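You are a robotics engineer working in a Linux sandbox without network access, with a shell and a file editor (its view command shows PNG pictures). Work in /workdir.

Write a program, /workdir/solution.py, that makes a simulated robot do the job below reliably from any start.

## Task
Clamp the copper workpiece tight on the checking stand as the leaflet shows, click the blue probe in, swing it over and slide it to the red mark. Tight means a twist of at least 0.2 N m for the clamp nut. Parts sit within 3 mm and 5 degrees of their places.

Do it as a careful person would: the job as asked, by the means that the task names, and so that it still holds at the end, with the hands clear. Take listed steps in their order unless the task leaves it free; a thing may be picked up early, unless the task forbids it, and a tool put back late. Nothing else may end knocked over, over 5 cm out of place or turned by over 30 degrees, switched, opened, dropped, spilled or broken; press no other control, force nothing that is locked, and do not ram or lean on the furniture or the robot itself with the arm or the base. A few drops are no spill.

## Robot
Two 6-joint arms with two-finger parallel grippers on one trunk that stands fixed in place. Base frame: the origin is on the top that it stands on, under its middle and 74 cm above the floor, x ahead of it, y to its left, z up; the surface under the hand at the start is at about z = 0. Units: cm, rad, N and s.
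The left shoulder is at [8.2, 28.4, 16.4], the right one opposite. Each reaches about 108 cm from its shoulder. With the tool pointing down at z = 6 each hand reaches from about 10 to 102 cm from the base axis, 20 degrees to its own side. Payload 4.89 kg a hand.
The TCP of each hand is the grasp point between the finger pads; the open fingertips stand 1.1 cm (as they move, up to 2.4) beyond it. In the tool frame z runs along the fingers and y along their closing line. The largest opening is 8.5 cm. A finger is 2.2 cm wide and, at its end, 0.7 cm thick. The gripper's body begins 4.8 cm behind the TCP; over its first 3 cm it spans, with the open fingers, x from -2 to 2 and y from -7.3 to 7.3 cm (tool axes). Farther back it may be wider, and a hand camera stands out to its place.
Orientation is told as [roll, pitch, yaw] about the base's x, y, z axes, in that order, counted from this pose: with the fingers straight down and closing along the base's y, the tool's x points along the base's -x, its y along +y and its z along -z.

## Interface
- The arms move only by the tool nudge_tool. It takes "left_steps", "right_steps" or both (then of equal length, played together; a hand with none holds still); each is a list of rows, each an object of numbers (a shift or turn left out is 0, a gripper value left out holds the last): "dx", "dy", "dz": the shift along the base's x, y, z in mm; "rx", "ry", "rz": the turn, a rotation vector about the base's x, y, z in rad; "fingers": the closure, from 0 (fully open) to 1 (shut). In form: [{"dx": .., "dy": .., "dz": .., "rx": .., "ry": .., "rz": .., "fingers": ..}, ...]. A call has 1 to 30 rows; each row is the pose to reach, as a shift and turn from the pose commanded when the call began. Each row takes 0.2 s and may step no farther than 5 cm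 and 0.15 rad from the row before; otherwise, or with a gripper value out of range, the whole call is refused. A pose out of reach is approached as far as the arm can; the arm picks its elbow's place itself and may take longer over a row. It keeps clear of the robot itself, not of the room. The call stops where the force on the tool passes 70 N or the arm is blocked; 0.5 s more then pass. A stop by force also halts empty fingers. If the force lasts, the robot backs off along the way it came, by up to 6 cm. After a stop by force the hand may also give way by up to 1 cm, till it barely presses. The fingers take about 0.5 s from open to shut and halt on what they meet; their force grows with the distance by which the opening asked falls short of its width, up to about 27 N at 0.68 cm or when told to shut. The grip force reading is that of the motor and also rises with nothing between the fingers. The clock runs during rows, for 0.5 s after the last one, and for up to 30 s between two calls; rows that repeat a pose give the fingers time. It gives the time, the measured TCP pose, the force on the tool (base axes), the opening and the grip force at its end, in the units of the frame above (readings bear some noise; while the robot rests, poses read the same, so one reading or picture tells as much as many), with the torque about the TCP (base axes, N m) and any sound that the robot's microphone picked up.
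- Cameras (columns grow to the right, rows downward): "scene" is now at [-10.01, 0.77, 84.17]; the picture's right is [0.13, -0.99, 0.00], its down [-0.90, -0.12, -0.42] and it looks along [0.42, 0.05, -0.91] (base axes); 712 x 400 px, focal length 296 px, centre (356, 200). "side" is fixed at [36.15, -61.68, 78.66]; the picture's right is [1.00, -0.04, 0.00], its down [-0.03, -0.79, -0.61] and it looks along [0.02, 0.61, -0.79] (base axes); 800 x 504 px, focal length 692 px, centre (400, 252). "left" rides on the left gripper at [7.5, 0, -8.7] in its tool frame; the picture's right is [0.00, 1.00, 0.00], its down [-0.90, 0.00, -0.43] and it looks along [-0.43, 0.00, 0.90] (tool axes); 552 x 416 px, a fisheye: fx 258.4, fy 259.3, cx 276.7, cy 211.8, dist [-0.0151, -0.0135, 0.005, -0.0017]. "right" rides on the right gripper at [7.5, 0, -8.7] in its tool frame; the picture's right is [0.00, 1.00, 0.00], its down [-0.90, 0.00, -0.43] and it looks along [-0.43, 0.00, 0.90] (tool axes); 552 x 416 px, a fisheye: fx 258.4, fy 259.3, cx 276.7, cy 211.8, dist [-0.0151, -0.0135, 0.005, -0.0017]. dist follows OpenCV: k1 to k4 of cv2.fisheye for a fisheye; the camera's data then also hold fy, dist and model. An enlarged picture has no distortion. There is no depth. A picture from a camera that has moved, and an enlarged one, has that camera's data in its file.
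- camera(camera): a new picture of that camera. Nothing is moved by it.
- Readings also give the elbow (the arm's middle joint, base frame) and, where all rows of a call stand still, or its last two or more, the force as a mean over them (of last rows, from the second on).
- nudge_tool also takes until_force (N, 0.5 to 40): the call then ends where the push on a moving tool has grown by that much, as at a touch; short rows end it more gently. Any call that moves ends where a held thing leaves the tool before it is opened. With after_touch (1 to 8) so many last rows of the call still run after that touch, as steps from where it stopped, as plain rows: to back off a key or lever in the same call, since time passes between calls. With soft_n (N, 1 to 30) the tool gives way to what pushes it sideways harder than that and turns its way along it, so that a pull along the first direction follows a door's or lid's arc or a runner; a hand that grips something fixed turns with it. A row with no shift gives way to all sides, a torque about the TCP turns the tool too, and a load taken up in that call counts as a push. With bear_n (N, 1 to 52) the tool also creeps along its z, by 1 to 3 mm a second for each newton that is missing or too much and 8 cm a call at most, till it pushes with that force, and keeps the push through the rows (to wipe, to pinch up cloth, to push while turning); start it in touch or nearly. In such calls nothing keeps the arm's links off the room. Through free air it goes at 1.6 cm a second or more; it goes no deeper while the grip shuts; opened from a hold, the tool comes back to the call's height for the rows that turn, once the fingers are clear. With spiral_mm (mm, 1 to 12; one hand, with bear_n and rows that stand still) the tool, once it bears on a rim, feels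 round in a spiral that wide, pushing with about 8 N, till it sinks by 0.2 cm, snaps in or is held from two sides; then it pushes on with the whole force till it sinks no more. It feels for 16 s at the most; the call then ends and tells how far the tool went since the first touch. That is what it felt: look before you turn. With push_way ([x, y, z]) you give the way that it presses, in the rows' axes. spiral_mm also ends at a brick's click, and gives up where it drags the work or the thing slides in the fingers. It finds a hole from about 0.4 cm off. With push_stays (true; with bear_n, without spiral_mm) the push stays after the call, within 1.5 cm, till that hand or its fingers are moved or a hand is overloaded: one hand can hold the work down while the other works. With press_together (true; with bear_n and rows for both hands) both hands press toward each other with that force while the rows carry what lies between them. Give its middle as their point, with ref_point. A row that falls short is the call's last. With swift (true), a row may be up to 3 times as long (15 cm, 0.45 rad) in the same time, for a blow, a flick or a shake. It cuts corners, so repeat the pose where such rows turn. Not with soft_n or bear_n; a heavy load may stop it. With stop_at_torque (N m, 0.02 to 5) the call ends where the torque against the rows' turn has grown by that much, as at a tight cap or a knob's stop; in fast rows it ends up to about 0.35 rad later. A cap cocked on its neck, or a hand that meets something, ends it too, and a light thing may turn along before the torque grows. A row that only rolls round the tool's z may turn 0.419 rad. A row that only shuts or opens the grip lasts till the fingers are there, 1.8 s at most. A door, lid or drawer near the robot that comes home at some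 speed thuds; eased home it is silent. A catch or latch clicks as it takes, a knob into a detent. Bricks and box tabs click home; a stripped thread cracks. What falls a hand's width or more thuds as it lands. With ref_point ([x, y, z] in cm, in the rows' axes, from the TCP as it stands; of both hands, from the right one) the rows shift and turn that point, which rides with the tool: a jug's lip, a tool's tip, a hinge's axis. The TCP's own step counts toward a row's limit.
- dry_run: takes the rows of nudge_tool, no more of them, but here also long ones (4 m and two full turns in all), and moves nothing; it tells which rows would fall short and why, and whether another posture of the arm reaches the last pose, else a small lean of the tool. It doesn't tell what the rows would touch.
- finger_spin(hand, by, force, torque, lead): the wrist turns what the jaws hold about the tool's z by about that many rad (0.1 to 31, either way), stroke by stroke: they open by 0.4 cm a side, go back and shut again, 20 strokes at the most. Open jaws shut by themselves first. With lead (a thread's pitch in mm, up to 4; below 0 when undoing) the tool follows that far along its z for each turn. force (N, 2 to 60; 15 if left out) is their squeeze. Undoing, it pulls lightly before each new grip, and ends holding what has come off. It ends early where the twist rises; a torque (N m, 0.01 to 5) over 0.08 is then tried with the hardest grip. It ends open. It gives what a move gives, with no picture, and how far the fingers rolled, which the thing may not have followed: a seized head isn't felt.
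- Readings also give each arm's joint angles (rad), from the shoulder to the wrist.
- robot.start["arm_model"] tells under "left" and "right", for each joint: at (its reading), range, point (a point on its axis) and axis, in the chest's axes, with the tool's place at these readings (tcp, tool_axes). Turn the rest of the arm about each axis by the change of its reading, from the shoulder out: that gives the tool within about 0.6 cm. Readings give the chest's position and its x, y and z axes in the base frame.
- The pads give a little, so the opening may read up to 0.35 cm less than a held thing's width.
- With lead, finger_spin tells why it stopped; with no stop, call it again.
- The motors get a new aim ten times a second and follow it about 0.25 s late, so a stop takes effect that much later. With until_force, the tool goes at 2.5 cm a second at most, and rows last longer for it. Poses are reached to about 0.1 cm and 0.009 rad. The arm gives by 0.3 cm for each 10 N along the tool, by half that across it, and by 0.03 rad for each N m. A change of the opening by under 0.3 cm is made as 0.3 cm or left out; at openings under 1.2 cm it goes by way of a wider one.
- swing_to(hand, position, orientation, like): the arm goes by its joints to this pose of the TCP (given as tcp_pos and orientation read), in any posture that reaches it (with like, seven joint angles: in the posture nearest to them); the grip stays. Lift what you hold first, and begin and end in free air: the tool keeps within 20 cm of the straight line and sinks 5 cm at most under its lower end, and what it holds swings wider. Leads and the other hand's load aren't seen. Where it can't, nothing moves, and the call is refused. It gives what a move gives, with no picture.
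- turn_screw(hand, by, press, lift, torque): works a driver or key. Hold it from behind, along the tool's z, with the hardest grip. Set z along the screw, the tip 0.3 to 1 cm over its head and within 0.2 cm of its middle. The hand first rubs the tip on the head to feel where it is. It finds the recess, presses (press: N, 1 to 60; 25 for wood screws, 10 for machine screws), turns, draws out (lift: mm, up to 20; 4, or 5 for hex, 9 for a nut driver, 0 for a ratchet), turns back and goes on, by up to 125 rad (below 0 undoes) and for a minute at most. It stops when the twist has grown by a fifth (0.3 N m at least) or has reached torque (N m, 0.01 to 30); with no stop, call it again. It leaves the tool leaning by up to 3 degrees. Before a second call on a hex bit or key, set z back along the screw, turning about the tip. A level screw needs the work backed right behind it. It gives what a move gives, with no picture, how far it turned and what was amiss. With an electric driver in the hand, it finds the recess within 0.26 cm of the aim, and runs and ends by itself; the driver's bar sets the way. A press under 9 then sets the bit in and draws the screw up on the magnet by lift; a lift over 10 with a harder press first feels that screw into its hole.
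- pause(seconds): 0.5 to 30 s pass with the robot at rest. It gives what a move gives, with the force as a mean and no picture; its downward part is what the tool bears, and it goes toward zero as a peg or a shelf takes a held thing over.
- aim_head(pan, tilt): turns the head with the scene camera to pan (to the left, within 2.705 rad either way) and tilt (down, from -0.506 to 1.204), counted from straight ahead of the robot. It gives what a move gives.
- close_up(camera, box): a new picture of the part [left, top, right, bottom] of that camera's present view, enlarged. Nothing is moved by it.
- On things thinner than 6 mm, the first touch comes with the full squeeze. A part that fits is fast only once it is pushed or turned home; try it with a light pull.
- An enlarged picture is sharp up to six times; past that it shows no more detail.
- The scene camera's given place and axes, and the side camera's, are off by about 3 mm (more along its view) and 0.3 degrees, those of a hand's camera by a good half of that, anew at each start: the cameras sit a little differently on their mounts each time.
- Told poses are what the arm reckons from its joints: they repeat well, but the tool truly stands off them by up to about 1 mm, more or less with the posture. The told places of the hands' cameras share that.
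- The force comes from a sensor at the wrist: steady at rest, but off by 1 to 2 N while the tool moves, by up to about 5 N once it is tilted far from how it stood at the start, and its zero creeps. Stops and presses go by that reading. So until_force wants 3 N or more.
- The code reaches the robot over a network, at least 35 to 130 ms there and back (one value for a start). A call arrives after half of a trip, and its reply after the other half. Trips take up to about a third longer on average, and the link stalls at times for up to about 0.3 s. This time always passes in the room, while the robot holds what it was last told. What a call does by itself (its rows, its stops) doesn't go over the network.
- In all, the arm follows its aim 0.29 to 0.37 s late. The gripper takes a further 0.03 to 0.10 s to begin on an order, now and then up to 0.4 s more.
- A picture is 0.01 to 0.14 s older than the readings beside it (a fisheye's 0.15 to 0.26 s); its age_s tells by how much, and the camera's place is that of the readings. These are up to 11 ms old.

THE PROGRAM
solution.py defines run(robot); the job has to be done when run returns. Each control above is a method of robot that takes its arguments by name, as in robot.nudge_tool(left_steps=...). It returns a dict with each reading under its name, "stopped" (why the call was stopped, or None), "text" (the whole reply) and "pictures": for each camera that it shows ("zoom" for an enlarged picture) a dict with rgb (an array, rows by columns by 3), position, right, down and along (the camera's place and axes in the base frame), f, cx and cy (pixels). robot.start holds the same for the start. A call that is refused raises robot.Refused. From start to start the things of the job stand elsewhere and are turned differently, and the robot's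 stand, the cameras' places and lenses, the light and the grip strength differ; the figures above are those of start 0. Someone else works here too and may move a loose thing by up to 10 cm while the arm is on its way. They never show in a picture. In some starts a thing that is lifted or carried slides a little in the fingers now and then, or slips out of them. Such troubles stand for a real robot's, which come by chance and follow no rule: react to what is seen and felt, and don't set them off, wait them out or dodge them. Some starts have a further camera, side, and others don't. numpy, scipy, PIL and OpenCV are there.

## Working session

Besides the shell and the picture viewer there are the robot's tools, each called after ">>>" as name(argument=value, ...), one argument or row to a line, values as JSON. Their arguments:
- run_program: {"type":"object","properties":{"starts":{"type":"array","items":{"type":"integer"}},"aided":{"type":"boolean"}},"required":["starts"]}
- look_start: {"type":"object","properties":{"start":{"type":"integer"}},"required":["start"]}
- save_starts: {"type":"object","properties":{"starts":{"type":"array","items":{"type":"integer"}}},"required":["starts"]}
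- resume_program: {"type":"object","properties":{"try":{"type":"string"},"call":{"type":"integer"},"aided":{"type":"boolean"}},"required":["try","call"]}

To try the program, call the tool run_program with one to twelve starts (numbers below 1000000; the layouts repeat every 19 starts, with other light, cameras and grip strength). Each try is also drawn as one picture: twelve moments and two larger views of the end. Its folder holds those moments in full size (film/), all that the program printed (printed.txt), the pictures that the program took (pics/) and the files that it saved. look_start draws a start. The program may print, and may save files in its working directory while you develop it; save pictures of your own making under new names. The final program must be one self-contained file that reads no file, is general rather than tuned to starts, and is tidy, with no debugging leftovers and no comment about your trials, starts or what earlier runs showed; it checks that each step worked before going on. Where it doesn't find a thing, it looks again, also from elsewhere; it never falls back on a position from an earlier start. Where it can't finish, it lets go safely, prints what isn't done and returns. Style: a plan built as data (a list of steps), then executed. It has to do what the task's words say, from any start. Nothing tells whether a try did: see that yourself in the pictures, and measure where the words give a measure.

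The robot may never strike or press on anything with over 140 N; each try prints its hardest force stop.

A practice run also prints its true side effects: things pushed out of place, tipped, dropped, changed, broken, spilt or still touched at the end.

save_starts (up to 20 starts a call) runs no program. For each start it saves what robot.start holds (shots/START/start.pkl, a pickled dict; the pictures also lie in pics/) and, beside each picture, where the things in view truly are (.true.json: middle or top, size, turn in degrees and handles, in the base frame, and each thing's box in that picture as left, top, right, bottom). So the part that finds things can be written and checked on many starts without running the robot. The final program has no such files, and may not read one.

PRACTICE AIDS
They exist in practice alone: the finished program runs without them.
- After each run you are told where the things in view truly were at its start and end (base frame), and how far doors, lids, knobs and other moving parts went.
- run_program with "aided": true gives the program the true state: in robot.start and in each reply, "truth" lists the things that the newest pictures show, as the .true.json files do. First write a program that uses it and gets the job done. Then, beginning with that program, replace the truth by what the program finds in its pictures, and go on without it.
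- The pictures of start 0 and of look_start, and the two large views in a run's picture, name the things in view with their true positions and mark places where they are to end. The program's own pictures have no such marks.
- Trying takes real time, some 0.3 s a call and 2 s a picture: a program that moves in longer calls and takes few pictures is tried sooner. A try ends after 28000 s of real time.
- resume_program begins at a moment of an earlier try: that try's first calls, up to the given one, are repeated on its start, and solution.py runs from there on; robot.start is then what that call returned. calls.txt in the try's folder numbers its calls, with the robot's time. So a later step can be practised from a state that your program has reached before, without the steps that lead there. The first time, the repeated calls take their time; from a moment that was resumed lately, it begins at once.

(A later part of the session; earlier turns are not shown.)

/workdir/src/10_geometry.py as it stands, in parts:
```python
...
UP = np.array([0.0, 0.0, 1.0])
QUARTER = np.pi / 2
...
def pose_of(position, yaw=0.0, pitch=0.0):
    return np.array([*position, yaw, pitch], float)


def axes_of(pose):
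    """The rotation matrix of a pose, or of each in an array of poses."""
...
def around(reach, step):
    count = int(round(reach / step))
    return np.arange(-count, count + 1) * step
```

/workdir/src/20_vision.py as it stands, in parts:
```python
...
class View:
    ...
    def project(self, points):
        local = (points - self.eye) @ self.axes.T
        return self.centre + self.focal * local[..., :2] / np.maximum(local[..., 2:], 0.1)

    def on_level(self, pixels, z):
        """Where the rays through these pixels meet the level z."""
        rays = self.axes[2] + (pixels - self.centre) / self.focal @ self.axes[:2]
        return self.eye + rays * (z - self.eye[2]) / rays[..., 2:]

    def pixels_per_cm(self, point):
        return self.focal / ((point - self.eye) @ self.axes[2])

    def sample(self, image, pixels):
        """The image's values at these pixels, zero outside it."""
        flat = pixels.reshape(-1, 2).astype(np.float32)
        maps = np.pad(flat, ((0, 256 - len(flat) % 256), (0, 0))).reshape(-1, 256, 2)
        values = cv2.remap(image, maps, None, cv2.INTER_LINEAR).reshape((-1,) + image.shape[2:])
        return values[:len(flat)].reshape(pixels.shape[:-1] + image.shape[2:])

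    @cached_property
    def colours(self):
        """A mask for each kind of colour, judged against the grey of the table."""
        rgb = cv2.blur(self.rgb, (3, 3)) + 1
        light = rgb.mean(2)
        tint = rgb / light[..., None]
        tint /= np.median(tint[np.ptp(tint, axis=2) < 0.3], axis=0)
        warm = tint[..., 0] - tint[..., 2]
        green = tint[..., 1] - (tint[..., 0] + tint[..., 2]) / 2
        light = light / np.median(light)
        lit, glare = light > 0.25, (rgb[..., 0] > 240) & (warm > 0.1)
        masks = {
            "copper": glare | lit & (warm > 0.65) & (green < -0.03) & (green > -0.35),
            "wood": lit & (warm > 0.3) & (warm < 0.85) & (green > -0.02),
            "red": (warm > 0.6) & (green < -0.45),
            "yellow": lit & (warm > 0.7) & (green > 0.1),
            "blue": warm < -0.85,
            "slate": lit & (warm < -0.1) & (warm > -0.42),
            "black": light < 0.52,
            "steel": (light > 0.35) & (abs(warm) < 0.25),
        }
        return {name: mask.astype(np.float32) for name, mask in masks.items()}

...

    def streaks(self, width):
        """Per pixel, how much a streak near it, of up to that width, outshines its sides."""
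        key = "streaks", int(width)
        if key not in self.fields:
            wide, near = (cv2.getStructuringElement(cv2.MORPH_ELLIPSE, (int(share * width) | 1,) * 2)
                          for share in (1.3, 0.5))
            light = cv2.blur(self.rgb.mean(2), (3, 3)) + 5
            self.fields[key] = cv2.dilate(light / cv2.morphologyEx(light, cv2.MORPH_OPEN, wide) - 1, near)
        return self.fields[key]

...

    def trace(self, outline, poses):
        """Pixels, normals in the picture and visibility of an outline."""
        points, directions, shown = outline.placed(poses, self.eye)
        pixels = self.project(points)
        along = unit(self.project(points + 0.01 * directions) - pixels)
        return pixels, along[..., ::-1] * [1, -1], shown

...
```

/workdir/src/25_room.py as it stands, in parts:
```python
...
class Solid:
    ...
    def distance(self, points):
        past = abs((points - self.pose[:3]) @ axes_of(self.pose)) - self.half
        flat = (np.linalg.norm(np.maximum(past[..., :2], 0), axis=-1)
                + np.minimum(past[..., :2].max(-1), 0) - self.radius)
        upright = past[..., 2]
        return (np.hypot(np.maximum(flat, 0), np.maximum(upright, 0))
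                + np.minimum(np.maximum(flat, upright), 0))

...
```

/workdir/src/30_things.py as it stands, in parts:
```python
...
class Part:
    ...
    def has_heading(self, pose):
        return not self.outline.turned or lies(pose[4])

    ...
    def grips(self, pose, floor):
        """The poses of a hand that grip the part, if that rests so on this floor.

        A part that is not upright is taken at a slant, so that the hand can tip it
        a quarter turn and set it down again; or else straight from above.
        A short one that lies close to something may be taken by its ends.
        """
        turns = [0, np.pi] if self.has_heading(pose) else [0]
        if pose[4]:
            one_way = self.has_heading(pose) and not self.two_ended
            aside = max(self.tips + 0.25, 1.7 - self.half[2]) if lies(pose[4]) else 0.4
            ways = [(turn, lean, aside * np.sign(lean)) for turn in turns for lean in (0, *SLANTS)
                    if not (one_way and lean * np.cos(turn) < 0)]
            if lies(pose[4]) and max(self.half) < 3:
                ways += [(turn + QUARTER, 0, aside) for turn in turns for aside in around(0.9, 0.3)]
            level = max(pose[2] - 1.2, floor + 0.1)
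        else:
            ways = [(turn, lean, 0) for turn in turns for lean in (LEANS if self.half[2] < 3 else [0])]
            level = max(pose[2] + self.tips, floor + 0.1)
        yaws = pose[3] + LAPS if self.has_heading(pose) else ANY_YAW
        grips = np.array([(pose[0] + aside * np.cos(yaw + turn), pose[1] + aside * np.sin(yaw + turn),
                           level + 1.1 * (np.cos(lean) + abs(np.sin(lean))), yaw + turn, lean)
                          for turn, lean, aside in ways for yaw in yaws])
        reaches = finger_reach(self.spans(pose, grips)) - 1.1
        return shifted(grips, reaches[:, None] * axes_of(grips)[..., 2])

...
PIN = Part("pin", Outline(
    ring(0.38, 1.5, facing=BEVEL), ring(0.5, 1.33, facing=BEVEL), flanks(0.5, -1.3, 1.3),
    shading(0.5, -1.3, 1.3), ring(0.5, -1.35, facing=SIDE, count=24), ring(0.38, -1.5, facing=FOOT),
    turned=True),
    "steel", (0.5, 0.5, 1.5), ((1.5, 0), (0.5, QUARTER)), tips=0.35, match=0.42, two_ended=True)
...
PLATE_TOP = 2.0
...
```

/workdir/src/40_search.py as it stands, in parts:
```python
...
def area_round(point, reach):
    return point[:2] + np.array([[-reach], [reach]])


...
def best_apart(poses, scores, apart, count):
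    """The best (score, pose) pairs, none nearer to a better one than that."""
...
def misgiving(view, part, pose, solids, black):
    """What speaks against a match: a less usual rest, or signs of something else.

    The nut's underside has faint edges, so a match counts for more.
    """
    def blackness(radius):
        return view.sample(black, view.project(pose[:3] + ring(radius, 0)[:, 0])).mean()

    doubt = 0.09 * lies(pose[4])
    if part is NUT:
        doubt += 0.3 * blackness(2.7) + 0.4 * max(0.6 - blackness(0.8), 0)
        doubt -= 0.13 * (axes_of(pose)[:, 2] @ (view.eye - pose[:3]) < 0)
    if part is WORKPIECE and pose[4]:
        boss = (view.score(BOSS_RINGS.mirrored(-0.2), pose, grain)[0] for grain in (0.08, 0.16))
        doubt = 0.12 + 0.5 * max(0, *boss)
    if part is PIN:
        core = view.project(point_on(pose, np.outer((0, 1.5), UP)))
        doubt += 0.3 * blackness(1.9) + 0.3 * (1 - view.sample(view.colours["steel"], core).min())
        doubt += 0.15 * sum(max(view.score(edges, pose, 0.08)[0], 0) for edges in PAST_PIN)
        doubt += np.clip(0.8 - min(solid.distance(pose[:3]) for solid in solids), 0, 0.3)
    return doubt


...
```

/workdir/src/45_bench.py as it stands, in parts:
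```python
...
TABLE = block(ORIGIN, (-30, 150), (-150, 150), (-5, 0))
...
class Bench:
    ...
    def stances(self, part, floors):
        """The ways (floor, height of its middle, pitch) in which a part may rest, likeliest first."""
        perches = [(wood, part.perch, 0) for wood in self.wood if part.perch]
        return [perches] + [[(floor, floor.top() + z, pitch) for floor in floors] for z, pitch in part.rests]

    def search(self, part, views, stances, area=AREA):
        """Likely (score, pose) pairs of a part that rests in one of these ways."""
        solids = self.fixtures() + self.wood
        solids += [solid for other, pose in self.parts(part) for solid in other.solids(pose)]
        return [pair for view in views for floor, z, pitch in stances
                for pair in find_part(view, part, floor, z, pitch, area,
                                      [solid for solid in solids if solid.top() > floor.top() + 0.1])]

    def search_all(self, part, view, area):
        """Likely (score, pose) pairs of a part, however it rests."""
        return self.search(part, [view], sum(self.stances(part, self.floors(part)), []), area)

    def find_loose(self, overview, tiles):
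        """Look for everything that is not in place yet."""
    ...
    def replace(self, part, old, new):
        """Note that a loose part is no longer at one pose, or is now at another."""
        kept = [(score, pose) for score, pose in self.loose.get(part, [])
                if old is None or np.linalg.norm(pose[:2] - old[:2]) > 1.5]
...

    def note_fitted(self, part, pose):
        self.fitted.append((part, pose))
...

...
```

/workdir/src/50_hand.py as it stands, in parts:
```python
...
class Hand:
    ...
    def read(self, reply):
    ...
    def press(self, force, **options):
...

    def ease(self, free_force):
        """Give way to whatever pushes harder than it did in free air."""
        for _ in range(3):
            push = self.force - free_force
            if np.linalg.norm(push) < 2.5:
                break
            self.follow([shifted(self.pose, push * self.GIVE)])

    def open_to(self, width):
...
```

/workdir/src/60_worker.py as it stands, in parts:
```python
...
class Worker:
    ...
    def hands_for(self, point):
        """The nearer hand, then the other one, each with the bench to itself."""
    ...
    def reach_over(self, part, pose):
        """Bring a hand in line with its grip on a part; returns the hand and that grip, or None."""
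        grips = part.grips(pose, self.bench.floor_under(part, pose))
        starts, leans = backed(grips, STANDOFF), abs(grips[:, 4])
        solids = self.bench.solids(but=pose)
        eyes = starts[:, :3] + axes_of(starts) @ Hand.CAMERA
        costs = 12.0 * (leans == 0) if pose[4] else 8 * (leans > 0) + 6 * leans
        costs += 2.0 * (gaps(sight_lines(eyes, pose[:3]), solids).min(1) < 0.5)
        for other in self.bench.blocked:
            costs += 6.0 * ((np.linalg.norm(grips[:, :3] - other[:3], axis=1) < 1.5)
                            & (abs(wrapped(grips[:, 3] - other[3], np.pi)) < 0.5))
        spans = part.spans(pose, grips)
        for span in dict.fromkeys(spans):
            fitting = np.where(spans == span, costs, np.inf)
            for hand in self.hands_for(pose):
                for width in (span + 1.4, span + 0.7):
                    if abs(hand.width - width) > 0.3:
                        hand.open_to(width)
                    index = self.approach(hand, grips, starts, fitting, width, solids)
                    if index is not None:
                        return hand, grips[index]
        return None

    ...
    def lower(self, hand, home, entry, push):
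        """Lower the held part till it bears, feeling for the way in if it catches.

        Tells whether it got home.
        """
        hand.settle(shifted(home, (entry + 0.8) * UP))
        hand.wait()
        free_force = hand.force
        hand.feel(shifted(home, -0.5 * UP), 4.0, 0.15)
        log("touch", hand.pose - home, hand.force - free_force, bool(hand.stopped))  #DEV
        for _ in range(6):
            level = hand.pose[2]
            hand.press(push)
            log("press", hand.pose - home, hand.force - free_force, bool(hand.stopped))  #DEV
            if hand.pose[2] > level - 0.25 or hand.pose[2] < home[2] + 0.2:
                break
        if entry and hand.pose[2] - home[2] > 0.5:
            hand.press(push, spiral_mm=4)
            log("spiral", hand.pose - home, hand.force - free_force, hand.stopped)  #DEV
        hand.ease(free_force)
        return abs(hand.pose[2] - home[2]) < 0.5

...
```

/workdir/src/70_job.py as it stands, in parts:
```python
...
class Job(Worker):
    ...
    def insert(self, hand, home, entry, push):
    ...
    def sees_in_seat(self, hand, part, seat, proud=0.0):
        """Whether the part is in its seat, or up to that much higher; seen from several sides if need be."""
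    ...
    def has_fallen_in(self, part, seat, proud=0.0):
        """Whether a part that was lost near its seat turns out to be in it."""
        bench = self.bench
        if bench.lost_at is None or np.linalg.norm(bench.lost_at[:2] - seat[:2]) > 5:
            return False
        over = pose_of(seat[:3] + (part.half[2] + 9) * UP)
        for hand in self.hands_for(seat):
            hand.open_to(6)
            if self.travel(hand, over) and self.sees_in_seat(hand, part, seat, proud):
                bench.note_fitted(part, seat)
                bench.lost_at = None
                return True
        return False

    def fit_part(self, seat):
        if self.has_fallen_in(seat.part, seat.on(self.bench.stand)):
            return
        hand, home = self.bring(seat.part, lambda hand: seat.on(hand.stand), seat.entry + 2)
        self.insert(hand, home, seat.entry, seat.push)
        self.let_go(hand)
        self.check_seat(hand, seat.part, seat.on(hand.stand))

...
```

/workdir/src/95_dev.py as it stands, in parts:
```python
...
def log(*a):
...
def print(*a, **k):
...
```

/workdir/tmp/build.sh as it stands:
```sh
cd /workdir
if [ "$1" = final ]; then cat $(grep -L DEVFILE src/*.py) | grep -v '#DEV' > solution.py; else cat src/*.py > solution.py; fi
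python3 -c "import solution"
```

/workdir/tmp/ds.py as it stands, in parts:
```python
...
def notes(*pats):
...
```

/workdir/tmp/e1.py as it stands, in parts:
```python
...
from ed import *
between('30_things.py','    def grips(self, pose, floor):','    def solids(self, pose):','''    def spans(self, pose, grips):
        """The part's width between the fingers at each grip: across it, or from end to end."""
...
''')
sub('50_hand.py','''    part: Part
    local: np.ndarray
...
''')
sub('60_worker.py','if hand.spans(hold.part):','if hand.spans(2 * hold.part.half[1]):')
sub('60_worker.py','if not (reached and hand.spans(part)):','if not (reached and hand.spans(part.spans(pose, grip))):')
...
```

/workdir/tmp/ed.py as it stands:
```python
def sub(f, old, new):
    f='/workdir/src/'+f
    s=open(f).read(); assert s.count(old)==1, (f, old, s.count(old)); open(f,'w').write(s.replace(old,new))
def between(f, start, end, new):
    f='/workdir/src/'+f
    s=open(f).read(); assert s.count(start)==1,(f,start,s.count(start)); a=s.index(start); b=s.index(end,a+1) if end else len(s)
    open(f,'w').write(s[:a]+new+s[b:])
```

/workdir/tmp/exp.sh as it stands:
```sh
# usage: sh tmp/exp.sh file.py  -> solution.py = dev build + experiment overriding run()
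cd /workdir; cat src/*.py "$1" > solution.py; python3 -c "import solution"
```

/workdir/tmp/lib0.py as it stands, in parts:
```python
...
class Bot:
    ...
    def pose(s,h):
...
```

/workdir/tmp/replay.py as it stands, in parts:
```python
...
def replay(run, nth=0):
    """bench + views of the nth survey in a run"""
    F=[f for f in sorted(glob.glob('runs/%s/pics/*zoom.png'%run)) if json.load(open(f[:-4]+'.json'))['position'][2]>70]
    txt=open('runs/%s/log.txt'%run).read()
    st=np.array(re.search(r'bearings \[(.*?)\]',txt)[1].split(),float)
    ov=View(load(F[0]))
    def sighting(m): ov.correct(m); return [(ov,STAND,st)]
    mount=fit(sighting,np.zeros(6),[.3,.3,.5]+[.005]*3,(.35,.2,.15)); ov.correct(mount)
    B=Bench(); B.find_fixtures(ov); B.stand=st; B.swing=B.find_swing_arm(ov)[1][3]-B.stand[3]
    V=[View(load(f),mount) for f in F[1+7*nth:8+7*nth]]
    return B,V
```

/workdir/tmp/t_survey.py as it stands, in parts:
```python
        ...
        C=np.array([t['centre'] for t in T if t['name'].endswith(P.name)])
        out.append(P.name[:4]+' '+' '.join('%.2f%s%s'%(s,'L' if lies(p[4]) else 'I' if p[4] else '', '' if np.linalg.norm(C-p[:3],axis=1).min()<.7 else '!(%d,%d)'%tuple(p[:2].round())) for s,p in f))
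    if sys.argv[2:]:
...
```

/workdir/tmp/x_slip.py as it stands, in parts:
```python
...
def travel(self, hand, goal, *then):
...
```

```bash
cd /workdir; cat > tmp/t2.py <<'E'
import sys,time; sys.path[:0]=['.','tmp']
from replay import *
def near(p,T): return min([np.linalg.norm(p[:3]-t['centre']) for t in T if 'pin' in t['name']]+[9])
def show(found,T): return ' '.join('%.2f%s%s'%(s,'L' if p[4] else 'S','*' if near(p,T)<.7 else str(p[:3].round().astype(int).tolist()).replace(' ','')) for s,p in best_apart(np.array([p for _,p in found]),np.array([s for s,_ in found]),1.5,4)) if found else ''
for run in sys.argv[1:]:
    B,V=replay(run,0); B.find_loose(V[0],V[1:])
    N=[n for n in notes(run)]
    surveys=[int(m) for m in re.findall(r'\[(\d+) \d+\] survey',open('runs/%s/log.txt'%run).read())]
    for k,c in list(enumerate(surveys))[1:4]:
        nx=[n for n in N if n['call']>c and n['truth']]
        if not nx or nx[0].get('part') is not PIN: continue
        T=nx[0]['truth']; _,V=replay(run,k); t0=time.time()
        B.fitted=[(PIN,pose_of(t['centre'])) for t in T if 'pin' in t['name'] and abs(t['centre'][2]-2.1)<.1 and not 20<t['tilt']<160]
        print(run,'survey',c,show(B.search(PIN,V[1:],B.stances(PIN,[TABLE])[2]),T),'%.0fs'%(time.time()-t0),flush=True)
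    seen=set()
    for n in N:
        if n['kind']=='round' and n['part'] is PIN and tuple(n['spot'].round()) not in seen and len(seen)<14:
            seen.add(tuple(n['spot'].round())); T=n['truth']
            B.fitted=[(PIN,pose_of(t['centre'])) for t in T if 'pin' in t['name'] and abs(t['centre'][2]-2.1)<.1 and not 20<t['tilt']<160]
            print(run,n['call'],n['spot'][:2].round(),show(B.search_all(PIN,n['view'],area_round(n['spot'],13)),T),flush=True)
E
OMP_NUM_THREADS=1 timeout 550 python3 tmp/t2.py 042_start59 041_start59 042_start62 > tmp/o1 & OMP_NUM_THREADS=1 timeout 550 python3 tmp/t2.py 042_start57 041_start57 042_start60 > tmp/o2; wait; cat tmp/o1 tmp/o2 | cut -c3-4,10- | head -100
```

```text
2_59 survey 135 0.27L[49,39,0] 0.24L[27,7,0] 0.23L[65,34,0] 0.23L[51,27,0] 24s
2_59 survey 214 0.44L* 0.24L[27,7,0] 0.23L[65,34,0] 0.22L[23,9,0] 25s
2_59 survey 382 0.40L* 0.27L[49,39,0] 0.26L[27,7,0] 0.23L[65,34,0] 23s
2_59 143 [ 33. -10.] 0.81L* 0.69S* 0.39S[43,1,4] 0.37S[37,1,4]
2_59 339 [41. -5.] 0.46S[38,2,4] 0.36L* 0.36S[45,2,4] 0.28S[33,-10,4]
2_59 390 [44.  2.] 0.23S[31,3,4] 0.22S[36,3,4] 0.18L[48,11,2] 0.18S[39,3,4]
2_59 473 [25. -5.] 0.29L* 0.26S[33,-1,4] 0.25S[32,-10,4] 0.21L[28,7,0]
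2_59 479 [ 41. -21.] 0.65L* 0.32L[46,-15,0] 0.26L[44,-24,0] 0.26S[38,-15,2]
2_59 487 [41. 11.] 0.29L[32,4,2] 0.27S[33,-1,4] 0.22S[29,8,3] 0.22S[46,4,2]
2_59 493 [25. 11.] 0.25L[31,4,2] 0.22S[33,-1,4] 0.22L[28,7,0] 0.22L[32,4,2]
2_59 501 [ 25. -21.] 0.45L* 0.26S[30,-22,3] 0.24L[27,-26,2] 0.22S[30,-29,2]
2_59 559 [57. 11.] 0.23L[50,19,0] 0.15S[52,20,2] 0.15S[47,6,2] 0.15L[49,18,0]
2_59 567 [ 41. -37.] 0.16L[53,-50,0] 0.14S[35,-38,2] 0.14S[44,-33,2] 0.13S[40,-39,2]
2_59 575 [41. 27.] 0.18S[31,36,2] 0.18S[50,22,2] 0.18L[49,18,0] 0.15L[47,18,0]
2_59 584 [ 9. -5.] 0.20L[6,-3,0] 0.19S[20,-1,2] 0.17S[14,-12,2] 0.16S[8,2,2]
2_59 593 [ 9. 11.] 0.16S[13,18,2] 0.15S[18,5,2] 0.14L[15,18,2] 0.13S[14,11,2]
2_59 601 [ 25. -37.] 0.25L[29,-49,0] 0.22L[27,-27,2] 0.14S[30,-34,2] 0.13L[29,-26,2]
1_59 survey 136 0.25L[27,7,0] 0.23L[49,39,0] 0.23L[51,27,0] 0.23L[65,34,0] 81s
1_59 survey 216 0.24L[49,39,0] 0.23L[51,27,0] 0.23L[65,34,0] 0.23L[27,7,0] 23s
1_59 144 [ 33. -10.] 0.83L* 0.66S* 0.42S[43,1,4] 0.42S[37,1,4]
2_62 survey 104 0.31L[44,44,0] 0.23L[60,38,0] 0.23L[41,-10,0] 0.18L[44,42,0] 22s
2_62 survey 188 0.32L[44,44,0] 0.23L[60,38,0] 0.21L[41,-10,0] 0.20L[44,42,0] 22s
2_62 112 [31. 11.] 0.53S[32,8,4] 0.26S[28,24,2] 0.22S[25,8,4] 0.21L[32,10,0]
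2_62 196 [28. -5.] 0.70L* 0.23S[25,7,4] 0.22S[40,7,4] 0.21S[17,4,3]
2_62 301 [36.  0.] 0.50S[33,7,4] 0.36S* 0.31S[30,1,4] 0.22L[37,-12,0]
2_57 survey 105 0.65L* 0.25L[49,39,0] 0.23L[50,27,0] 0.23L[65,33,0] 26s
2_57 survey 158 0.64L* 0.46L* 0.27L[50,27,0] 0.26L[49,39,0] 24s
2_57 113 [28. -2.] 0.71S* 0.57L* 0.28S[33,-10,4] 0.26S[30,-12,4]
2_57 166 [ 23. -12.] 0.63L* 0.50L* 0.32S[34,-13,4] 0.29S[33,-1,4]
2_57 373 [41. -5.] 0.42L[29,-10,2] 0.35S[38,2,4] 0.29S[35,-4,4] 0.22S[46,-15,2]
2_57 404 [25. -5.] 0.37L* 0.22S[37,3,4] 0.17S[32,-10,4] 0.16L[29,1,2]
2_57 410 [ 41. -21.] 0.70L* 0.30L[45,-18,0] 0.30L[46,-15,0] 0.29S[34,-12,4]
2_57 446 [41. 11.] 0.27S[33,-1,4] 0.19S[45,3,4] 0.18S[28,8,3] 0.18S[28,18,3]
2_57 452 [25. 11.] 0.24S[33,-1,4] 0.20S[38,5,2] 0.19L[24,-2,0] 0.18L[30,16,2]
2_57 460 [ 25. -21.] 0.51L* 0.25S[30,-22,3] 0.19S[36,-28,2] 0.18S[30,-28,2]
2_57 469 [57. 11.] 0.20L[44,7,2] 0.17L[47,7,2] 0.16S[46,14,2] 0.16S[46,3,4]
2_57 478 [ 41. -37.] 0.20L[31,-24,0] 0.18L[53,-50,0] 0.15L[32,-25,0] 0.14S[33,-28,2]
2_57 486 [41. 27.] 0.16S[48,14,2] 0.16S[51,27,2] 0.16L[30,15,0] 0.15S[31,36,2]
2_57 495 [ 9. -5.] 0.21L[9,0,0] 0.19S[9,-6,2] 0.17L[20,-14,2] 0.14S[-4,-6,2]
2_57 501 [ 57. -37.] 0.17S[66,-30,2] 0.17S[45,-28,2] 0.16S[50,-32,2] 0.14L[47,-27,0]
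2_57 507 [ 25. -37.] 0.18S[30,-24,3] 0.18S[31,-24,2] 0.14S[28,-50,2] 0.12S[21,-25,2]bash:  8485 Killed                     OMP_NUM_THREADS=1 timeout 550 python3 tmp/t2.py 042_start57 041_start57 042_start60 > tmp/o2
```

```bash
cd /workdir; cat > tmp/e.py <<'E'
import sys; sys.path.insert(0,'tmp')
from ed import *
between('20_vision.py','    def streaks(self','    def trace(','''    @cached_property
    def streaks(self):
        """Per pixel, by how much a narrow streak near it outshines its sides."""
        scale = self.pixels_per_cm(self.on_level(np.array(self.rgb.shape[1::-1]) / 2, 1))
        wide, near = (cv2.getStructuringElement(cv2.MORPH_ELLIPSE, (int(size * scale) | 1,) * 2)
                      for size in (1.3, 0.5))
        light = cv2.blur(self.rgb.mean(2), (3, 3)) + 5
        return cv2.dilate(light / cv2.morphologyEx(light, cv2.MORPH_OPEN, wide) - 1, near)

    def gleam(self, poses):
        """How brightly a steel rod at each pose shines along its length, from 0 to 1."""
        points = poses[:, None, :3] + around(1.0, 0.5)[:, None] * axes_of(poses)[:, None, :, 2]
        return np.clip(self.sample(self.streaks, self.project(points)).min(1), 0, 1)

''')
sub('40_search.py','''        doubt += np.clip(0.8 - min(solid.distance(pose[:3]) for solid in solids), 0, 0.3)
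''','''        doubt += np.clip(0.8 - min(solid.distance(pose[:3]) for solid in solids), 0, 0.3)
        doubt += 0.17 * (pose[2] > PLATE_TOP + 1)
''')
sub('30_things.py','''                ways += [(turn + QUARTER, 0, aside) for turn in turns for aside in around(0.9, 0.3)]
''','''                ways += [(turn + QUARTER + askew, 0, aside) for turn in turns
                         for askew in around(0.4, 0.2) for aside in around(0.9, 0.3)]
''')
E
python3 tmp/e.py; sh tmp/build.sh; grep -n "" runs/042_start57/log.txt | sed -n 18,50p | cut -c1-230
```

```text
18:[134 250] hold pin [ 0.07  0.   -2.74  0.    0.  ] sunk 0.78 [ 0.01 -0.02 -0.04  0.    0.  ] askew 0.77 [ 0.06 -0.02 -0.12  0.    0.01] False
19:[137 255] =========== DROP pin [ 23.15 -12.09   8.23  -0.     0.  ] 5 11
20:[141 259] Setback while trying to put in the first pin: dropped for a test.
21:[158 274] survey workpiece [(0.62, [22.6, -8.9, 0.8, 4.5, 0.0])] probe [(0.84, [26.9, -23.1, 6.6, 0.0, 0.0])] nut [(0.92, [24.5, 27.2, 0.8, 0.0, 0.0])] washer [(0.95, [44.4, 10.3, 2.1, 0.0, 0.0])] pin [(0.4, [27.9, -0.6, 0.5, -
22:[164 314] approach right [ 28.39 -12.06  22.     0.     0.  ] room 9.98 cost 0.03 try 0
23:[166 315] look round [ 23.14 -12.06   0.  ] [(0.41, [27.7, -0.7, 0.5, -1.3, 1.6]), (0.35, [10.1, 0.2, 0.5, -0.4, 1.6]), (0.35, [47.8, -28.6, 0.5, -1.6, 1.6]), (0.34, [28.1, -10.4, 0.5, -0.9, 1.6]), (0.32, [16.6, -27.4, 0.5, 0.3
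24:[169 329] no approach left [27.74 -0.67  2.53 -7.61  0.  ] tries 0 room 0.3
25:[170 330] no approach left [27.74 -0.67  2.53 -7.61  0.  ] tries 0 room 0.27
26:[171 332] no approach right [27.74 -0.67  2.53 -7.61  0.  ] tries 0 room 0.3
27:[172 333] no approach right [27.74 -0.67  2.53 -7.61  0.  ] tries 0 room 0.27
28:[177 341] approach left [27.16 -0.82  2.44  0.24  0.  ] room 0.49 cost 14.86 try 0
29:[179 342] examine pin 0.62 [27.57 -0.65  0.5  -1.45  1.57] [-0.17  0.02  0.   -0.12  0.  ] [([27.9, -0.6, 0.5], -173.0, 90), ([28.6, -10.2, 0.5], -160.0, 90)]
30:[180 348] no approach left [27.57 -0.65  2.53 -7.73  0.  ] tries 0 room 0.3
31:[181 349] no approach left [27.57 -0.65  2.53 -7.73  0.  ] tries 0 room 0.27
32:[185 357] no approach right [27.57 -0.65  2.53 -7.73  0.  ] tries 0 room 0.3
33:[186 358] no approach right [27.57 -0.65  2.53 -7.73  0.  ] tries 0 room 0.27
34:[191 367] approach left [27.27 -0.69  2.44  0.12  0.  ] room 0.49 cost 14.69 try 0
35:[193 368] examine pin 0.56 [27.92 -0.6   0.5  -1.46  1.57] [ 0.35  0.06  0.   -0.01  0.  ] [([27.9, -0.6, 0.5], -173.0, 90), ([28.6, -10.2, 0.5], -160.0, 90)]
36:[200 384] gripped [27.37 -0.72  2.41  0.11 -0.  ] [ 0.05 -0.05 -0.03  0.   -0.  ] 3.0 [ 0.4 -0.2 -0.1] [26.6, 0.1]
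37:[203 387] no approach left [19.45  7.24  1.24 -8.72 -1.57] tries 0 room -5.01
38:[203 387] no approach left [19.45 13.24  1.24 -8.72 -1.57] tries 0 room -5.01
39:[203 387] no approach left [19.45 19.24  1.24 -8.72 -1.57] tries 0 room -5.01
40:[203 387] no approach left [39.45 21.24  1.24 -8.72 -1.57] tries 0 room -5.01
41:[206 392] approach left [17.66  6.44  2.71 -0.92 -0.  ] room 0.73 cost 0.7 try 0
42:[211 398] touch [-0.01  0.02  0.02 -0.   -0.01] [ 0.1 -1.   0.7] True
43:[212 401] press [ 0.    0.02  0.02 -0.   -0.01] [-0.3 -0.6  3. ] False
44:[213 402] set down [18.01  6.01  0.52  2.23 -1.57] [ 0.1 -0.9  0.5]
45:[219 409] approach left [18.96  4.77  2.59 -0.92  0.8 ] room 0.53 cost 0.95 try 0
46:[221 410] examine pin 0.8 [17.99  6.03  0.5   0.67  1.57] [-0.02  0.03  0.   -1.56  0.  ] [([17.9, 6.2, 0.5], 128.0, 90), ([28.6, -10.2, 0.5], -160.0, 90)]
47:[224 417] approach left [19.21  7.    2.59  0.67  0.8 ] room 0.53 cost 1.15 try 0
48:[226 418] examine pin 0.62 [17.79  6.18  0.5   0.66  1.57] [-0.2   0.15  0.   -0.    0.  ] [([17.9, 6.2, 0.5], 128.0, 90), ([28.6, -10.2, 0.5], -160.0, 90)]
49:[234 434] gripped [18.94  7.1   2.61  0.67  0.8 ] [-0.08 -0.04  0.02  0.    0.  ] 0.99 [-0.6  1.8  1.4] [26.7, 0.1]
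50:[237 437] hold pin [ 0.49 -0.   -2.53  0.    0.77] sunk 0.55 [-0.07 -0.    0.02  0.    0.  ] askew 0.54 [-0.07 -0.    0.03  0.    0.01] False
```

```bash
cd /workdir; cat > tmp/e.py <<'E'
import sys; sys.path.insert(0,'tmp')
from ed import *
between('60_worker.py','        for _ in range(6):\n            level = hand.pose[2]','        hand.ease(free_force)\n        return abs(','''        hand.bear_down(push, home[2] + 0.2)
        for _ in range(2):
            if entry and hand.pose[2] - home[2] > 0.5:
                hand.press(push, spiral_mm=4)
                log("spiral", hand.pose - home, hand.force - free_force, hand.stopped)  #DEV
                hand.bear_down(push, home[2] + 0.2)
        log("press", hand.pose - home, hand.force - free_force, bool(hand.stopped))  #DEV
''')
sub('50_hand.py','''    def ease(self, free_force):''','''    def bear_down(self, force, low_enough):
        """Press for as long as the hand keeps sinking."""
        for _ in range(6):
            level = self.pose[2]
            self.press(force)
            if not low_enough < self.pose[2] < level - 0.25:
                break

    def ease(self, free_force):''')
sub('60_worker.py','''        for other in self.bench.blocked:''','''        costs += 3.0 * abs(np.sin(2 * (grips[:, 3] - pose[3]))) * part.has_heading(pose)
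        for other in self.bench.blocked:''')
between('70_job.py','        over = pose_of(seat[:3] + (part.half[2] + 9) * UP)','    def fit_part(','''        over = pose_of(seat[:3] + (part.half[2] + 9) * UP)
        hand = next((hand for hand in self.hands_for(seat) if self.travel(hand, over)), None)
        if hand:
            hand.open_to(6)
            if self.sees_in_seat(hand, part, seat, proud):
                bench.note_fitted(part, seat)
                bench.lost_at = None
                return True
        return False

''')
E
python3 tmp/e.py; sh tmp/exp.sh tmp/x_slip.py; python3 -c "import solution"
```

```text
(no output)
```

>>> run_program(
  starts=[57,59,62,61],
  aided=true,
)

```text
start 57: the program crashed; ended at 1420 s after 898 calls; force stops 0; side effects: none; picture: runs/043_start57/film.png
truly, at the start (base frame, cm): locating pin middle [25.7, 2.0, 1.5], turned 126.0 degrees; locating pin middle [15.8, -13.4, 1.5], turned -63.0 degrees; copper test workpiece middle [22.8, -8.9, 0.8], turned -103.0 degrees; clamp washer middle [44.5, 10.5, 2.1], turned -90.0 degrees; clamp nut middle [24.5, 27.4, 0.8], turned -8.0 degrees; gauging probe middle [27.0, -23.0, 6.6], turned -90.0 degrees; probe leaflet middle [57.9, -9.2, 13.3], turned -90.0 degrees; swing arm middle [42.3, -15.3, 8.0], turned to 80.0 degrees (shut 0.0, open 80.0); probe slide middle [40.9, -16.8, 7.9], slid to 0.0 (shut 0.0, open 4.2); notebook middle [60.0, 35.0, 0.7], turned -84.0 degrees
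truly, at the end (base frame, cm): locating pin middle [33.0, -10.3, 2.1], turned -79.0 degrees; locating pin middle [33.0, -0.7, 2.1], turned 12.0 degrees; copper test workpiece middle [33.1, -5.5, 2.8], turned -90.0 degrees; clamp washer middle [32.9, -3.9, 3.4], turned -170.0 degrees; clamp nut middle [47.7, -3.3, 1.3], turned 10.0 degrees; gauging probe middle [27.0, -23.0, 6.6], turned -90.0 degrees; swing arm middle [42.3, -15.3, 8.0], turned to 80.0 degrees (shut 0.0, open 80.0); probe slide middle [40.9, -16.8, 7.9], slid to 0.0 (shut 0.0, open 4.2); probe leaflet middle [57.9, -9.2, 13.3], turned -90.0 degrees; clogged element middle [41.0, -57.0, 2.8], turned -90.0 degrees; new element middle [31.0, -57.0, 2.8], turned -90.0 degrees; scrap tray middle [36.0, -45.8, 1.5], turned -90.0 degrees; filter leaflet middle [61.9, -72.0, 13.3], turned -90.0 degrees; notebook middle [60.0, 35.0, 0.7], turned -84.0 degrees
truly, parts that move: swing arm turns from 0 (shut) to 80 (open) degrees: 80 at the start, 80 to 80 on the way, 80 at the end; probe slide slides from 0 (shut) to 42 (open) mm: 0 at the start, 0 to 0 on the way, 0 at the end
Setback while trying to put in the first pin: dropped for a test.
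Setback while trying to put in the first pin: dropped for a test.
Setback while trying to lay the workpiece on the pins: dropped for a test.
Setback while trying to put the washer on the stud: dropped for a test.
Setback while trying to put the washer on the stud: the fingers did not get round the washer.
Setback while trying to screw the nut on: dropped for a test.
Setback while trying to screw the nut on: no hand gets at the nut.
Traceback (most recent call last):
  File "solution.py", line 1864, in run
    _run(robot)
    ~~~~^^^^^^^
  File "solution.py", line 1792, in run
    if not attempt(job, *step):
           ~~~~~~~^^^^^^^^^^^^
  File "solution.py", line 1779, in attempt
    action(job, *arguments)
    ~~~~~~^^^^^^^^^^^^^^^^^
  File "solution.py", line 1569, in screw_on
    hand, start = self.bring(NUT, lambda hand: shifted(seat.on(hand.stand), seat.entry * UP), 2)
                  ~~~~~~~~~~^^^^^^^^^^^^^^^^^^^^^^^^^^^^^^^^^^^^^^^^^^^^^^^^^^^^^^^^^^^^^^^^^^^^
  File "solution.py", line 1506, in bring
    hand = self.pick_up(part)
  File "solution.py", line 1326, in pick_up
    hand, grip, pose = self.line_up(part)
                       ~~~~~~~~~~~~^^^^^^
  File "solution.py", line 1309, in line_up
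    score, pose = self.locate(part)
                  ~~~~~~~~~~~^^^^^^
  File "solution.py", line 1257, in locate
    self.look_round(part, spot)
    ~~~~~~~~~~~~~~~^^^^^^^^^^^^
  File "solution.py", line 1868, in look_round
    if _left.count(None) > 30: raise SystemError("too long a search")
                               ^^^^^^^^^^^^^^^^^^^^^^^^^^^^^^^^^^^^^^
SystemError: too long a search

start 59: the program ran to its end; ended at 2653 s after 1752 calls; force stops 0; side effects: none; picture: runs/043_start59/film.png
truly, at the start (base frame, cm): locating pin middle [20.2, -3.2, 1.5], turned 68.0 degrees; locating pin middle [29.3, -16.7, 1.5], turned 95.0 degrees; copper test workpiece middle [18.5, 14.2, 0.8], turned -24.0 degrees; clamp washer middle [44.5, 10.5, 2.1], turned -90.0 degrees; clamp nut middle [48.1, 20.5, 0.8], turned -152.0 degrees; gauging probe middle [27.0, -23.0, 6.6], turned -90.0 degrees; probe leaflet middle [57.9, -11.9, 13.3], turned -88.0 degrees; swing arm middle [42.3, -15.3, 8.0], turned to 80.0 degrees (shut 0.0, open 80.0); probe slide middle [40.9, -16.8, 7.9], slid to 0.0 (shut 0.0, open 4.2); notebook middle [60.0, 35.0, 0.7], turned -84.0 degrees
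truly, at the end (base frame, cm): locating pin middle [33.0, -0.7, 2.1], turned -141.0 degrees; locating pin middle [33.0, -10.3, 2.1], turned 110.0 degrees; copper test workpiece middle [18.0, -1.8, 0.8], turned -90.0 degrees; clamp washer middle [44.5, 10.5, 2.1], turned -90.0 degrees; clamp nut middle [48.1, 20.5, 0.8], turned -152.0 degrees; gauging probe middle [27.0, -23.0, 6.6], turned -90.0 degrees; probe slide middle [40.9, -16.8, 7.9], slid to 0.0 (shut 0.0, open 4.2); swing arm middle [42.3, -15.3, 8.0], turned to 80.0 degrees (shut 0.0, open 80.0); probe leaflet middle [57.9, -11.9, 13.3], turned -88.0 degrees
truly, parts that move: swing arm turns from 0 (shut) to 80 (open) degrees: 80 at the start, 80 to 80 on the way, 80 at the end; probe slide slides from 0 (shut) to 42 (open) mm: 0 at the start, 0 to 0 on the way, 0 at the end
Setback while trying to put in the first pin: dropped for a test.
Setback while trying to put in the first pin: dropped for a test.
Setback while trying to lay the workpiece on the pins: dropped for a test.
Setback while trying to lay the workpiece on the pins: the workpiece has slipped in the fingers.
Setback while trying to lay the workpiece on the pins: the workpiece cannot be held straight over its place.
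Setback while trying to lay the workpiece on the pins: the workpiece has slipped in the fingers.
Setback while trying to lay the workpiece on the pins: the workpiece cannot be held straight over its place.
Setback while trying to lay the workpiece on the pins: the workpiece cannot be held straight over its place.
Setback while trying to lay the workpiece on the pins: the workpiece cannot be held straight over its place.
Setback while trying to lay the workpiece on the pins: the workpiece cannot be held straight over its place.
Not done: lay the workpiece on the pins; put the washer on the stud; screw the nut on; tighten the nut; put the probe in its socket; see that the probe has clic

start 62: the program ran to its end; ended at 2564 s after 1589 calls; force stops 0; side effects: none; picture: runs/043_start62/film.png
truly, at the start (base frame, cm): locating pin middle [36.0, 34.3, 1.5], turned 78.0 degrees; locating pin middle [27.8, 26.8, 1.5], turned -104.0 degrees; copper test workpiece middle [17.7, 6.1, 0.8], turned -111.0 degrees; clamp washer middle [39.5, 15.5, 2.1], turned -90.0 degrees; clamp nut middle [47.2, 17.9, 0.8], turned 7.0 degrees; gauging probe middle [22.0, -18.0, 6.6], turned -90.0 degrees; probe leaflet middle [52.8, -12.8, 13.3], turned -96.0 degrees; swing arm middle [37.3, -10.3, 8.0], turned to 80.0 degrees (shut 0.0, open 80.0); probe slide middle [35.9, -11.8, 7.9], slid to 0.0 (shut 0.0, open 4.2); notebook middle [55.0, 40.0, 0.7], turned -84.0 degrees
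truly, at the end (base frame, cm): locating pin middle [28.0, -5.3, 2.1], turned -104.0 degrees; locating pin middle [28.0, 4.3, 2.1], turned -172.0 degrees; copper test workpiece middle [18.0, 6.1, 0.8], turned -90.0 degrees; clamp washer middle [39.5, 15.5, 2.1], turned -90.0 degrees; clamp nut middle [47.2, 17.9, 0.8], turned 7.0 degrees; gauging probe middle [22.0, -18.0, 6.6], turned -90.0 degrees; probe leaflet middle [52.8, -12.8, 13.3], turned -96.0 degrees; probe slide middle [35.9, -11.8, 7.9], slid to 0.0 (shut 0.0, open 4.2); swing arm middle [37.3, -10.3, 8.0], turned to 80.0 degrees (shut 0.0, open 80.0)
truly, parts that move: swing arm turns from 0 (shut) to 80 (open) degrees: 80 at the start, 80 to 80 on the way, 80 at the end; probe slide slides from 0 (shut) to 42 (open) mm: 0 at the start, 0 to 0 on the way, 0 at the end
Setback while trying to put in the first pin: dropped for a test.
Setback while trying to put in the first pin: dropped for a test.
Setback while trying to lay the workpiece on the pins: dropped for a test.
Setback while trying to lay the workpiece on the pins: the workpiece cannot be held straight over its place.
Setback while trying to lay the workpiece on the pins: the workpiece cannot be held straight over its place.
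Setback while trying to lay the workpiece on the pins: the workpiece cannot be held straight over its place.
Setback while trying to lay the workpiece on the pins: the workpiece cannot be held straight over its place.
Setback while trying to lay the workpiece on the pins: the workpiece cannot be held straight over its place.
Setback while trying to lay the workpiece on the pins: the workpiece cannot be held straight over its place.
Setback while trying to lay the workpiece on the pins: the workpiece cannot be held straight over its place.
Not done: lay the workpiece on the pins; put the washer on the stud; screw the nut on; tighten the nut; put the probe in its socket; see that the probe has clic

start 61: the program ran to its end; ended at 1546 s after 784 calls; force stops 0; side effects: none; picture: runs/043_start61/film.png
truly, at the start (base frame, cm): locating pin middle [26.1, -9.7, 1.5], turned 64.0 degrees; locating pin middle [41.1, 7.8, 1.5], turned -87.0 degrees; copper test workpiece middle [12.3, 8.2, 0.8], turned 45.0 degrees; clamp washer middle [44.5, 10.5, 2.1], turned -90.0 degrees; clamp nut middle [21.0, 1.5, 0.8], turned 89.0 degrees; gauging probe middle [27.0, -23.0, 6.6], turned -90.0 degrees; swing arm middle [42.3, -15.3, 8.0], turned to 80.0 degrees (shut 0.0, open 80.0); probe slide middle [40.9, -16.8, 7.9], slid to 0.0 (shut 0.0, open 4.2); probe leaflet middle [60.4, -14.8, 13.3], turned -96.0 degrees; notebook middle [60.0, 35.0, 0.7], turned -84.0 degrees
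truly, at the end (base frame, cm): locating pin middle [33.0, -10.3, 2.1], turned -132.0 degrees; locating pin middle [33.0, -0.7, 2.1], turned -128.0 degrees; copper test workpiece middle [33.0, -5.4, 2.8], turned -90.0 degrees; clamp washer middle [33.0, -3.9, 3.4], turned 173.0 degrees; clamp nut middle [33.0, -3.9, 4.3], turned -40.0 degrees; gauging probe middle [33.0, -7.7, 9.8], turned -151.0 degrees; probe leaflet middle [60.4, -14.8, 13.3], turned -96.0 degrees; swing arm middle [37.6, -10.1, 8.0], turned to 0.1 degrees (shut 0.0, open 80.0); probe slide middle [33.0, -9.1, 7.9], slid to 2.76 (shut 0.0, open 4.2)
truly, parts that move: swing arm turns from 0 (shut) to 80 (open) degrees: 80 at the start, -0 to 80 on the way, 0.1 at the end; probe slide slides from 0 (shut) to 42 (open) mm: 0 at the start, 0 to 27.6 on the way, 27.6 at the end
Setback while trying to put in the first pin: dropped for a test.
Setback while trying to put in the first pin: dropped for a test.
Setback while trying to lay the workpiece on the pins: dropped for a test.
Setback while trying to put the washer on the stud: dropped for a test.
Setback while trying to screw the nut on: dropped for a test.
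Setback while trying to tighten the nut: the nut has not been felt to take a twist of 0.2 N m.
Setback while trying to tighten the nut: the nut has not been felt to take a twist of 0.2 N m.
Setback while trying to tighten the nut: the nut has not been felt to take a twist of 0.2 N m.
Setback while trying to put the probe in its socket: dropped for a test.
The job is done.
```

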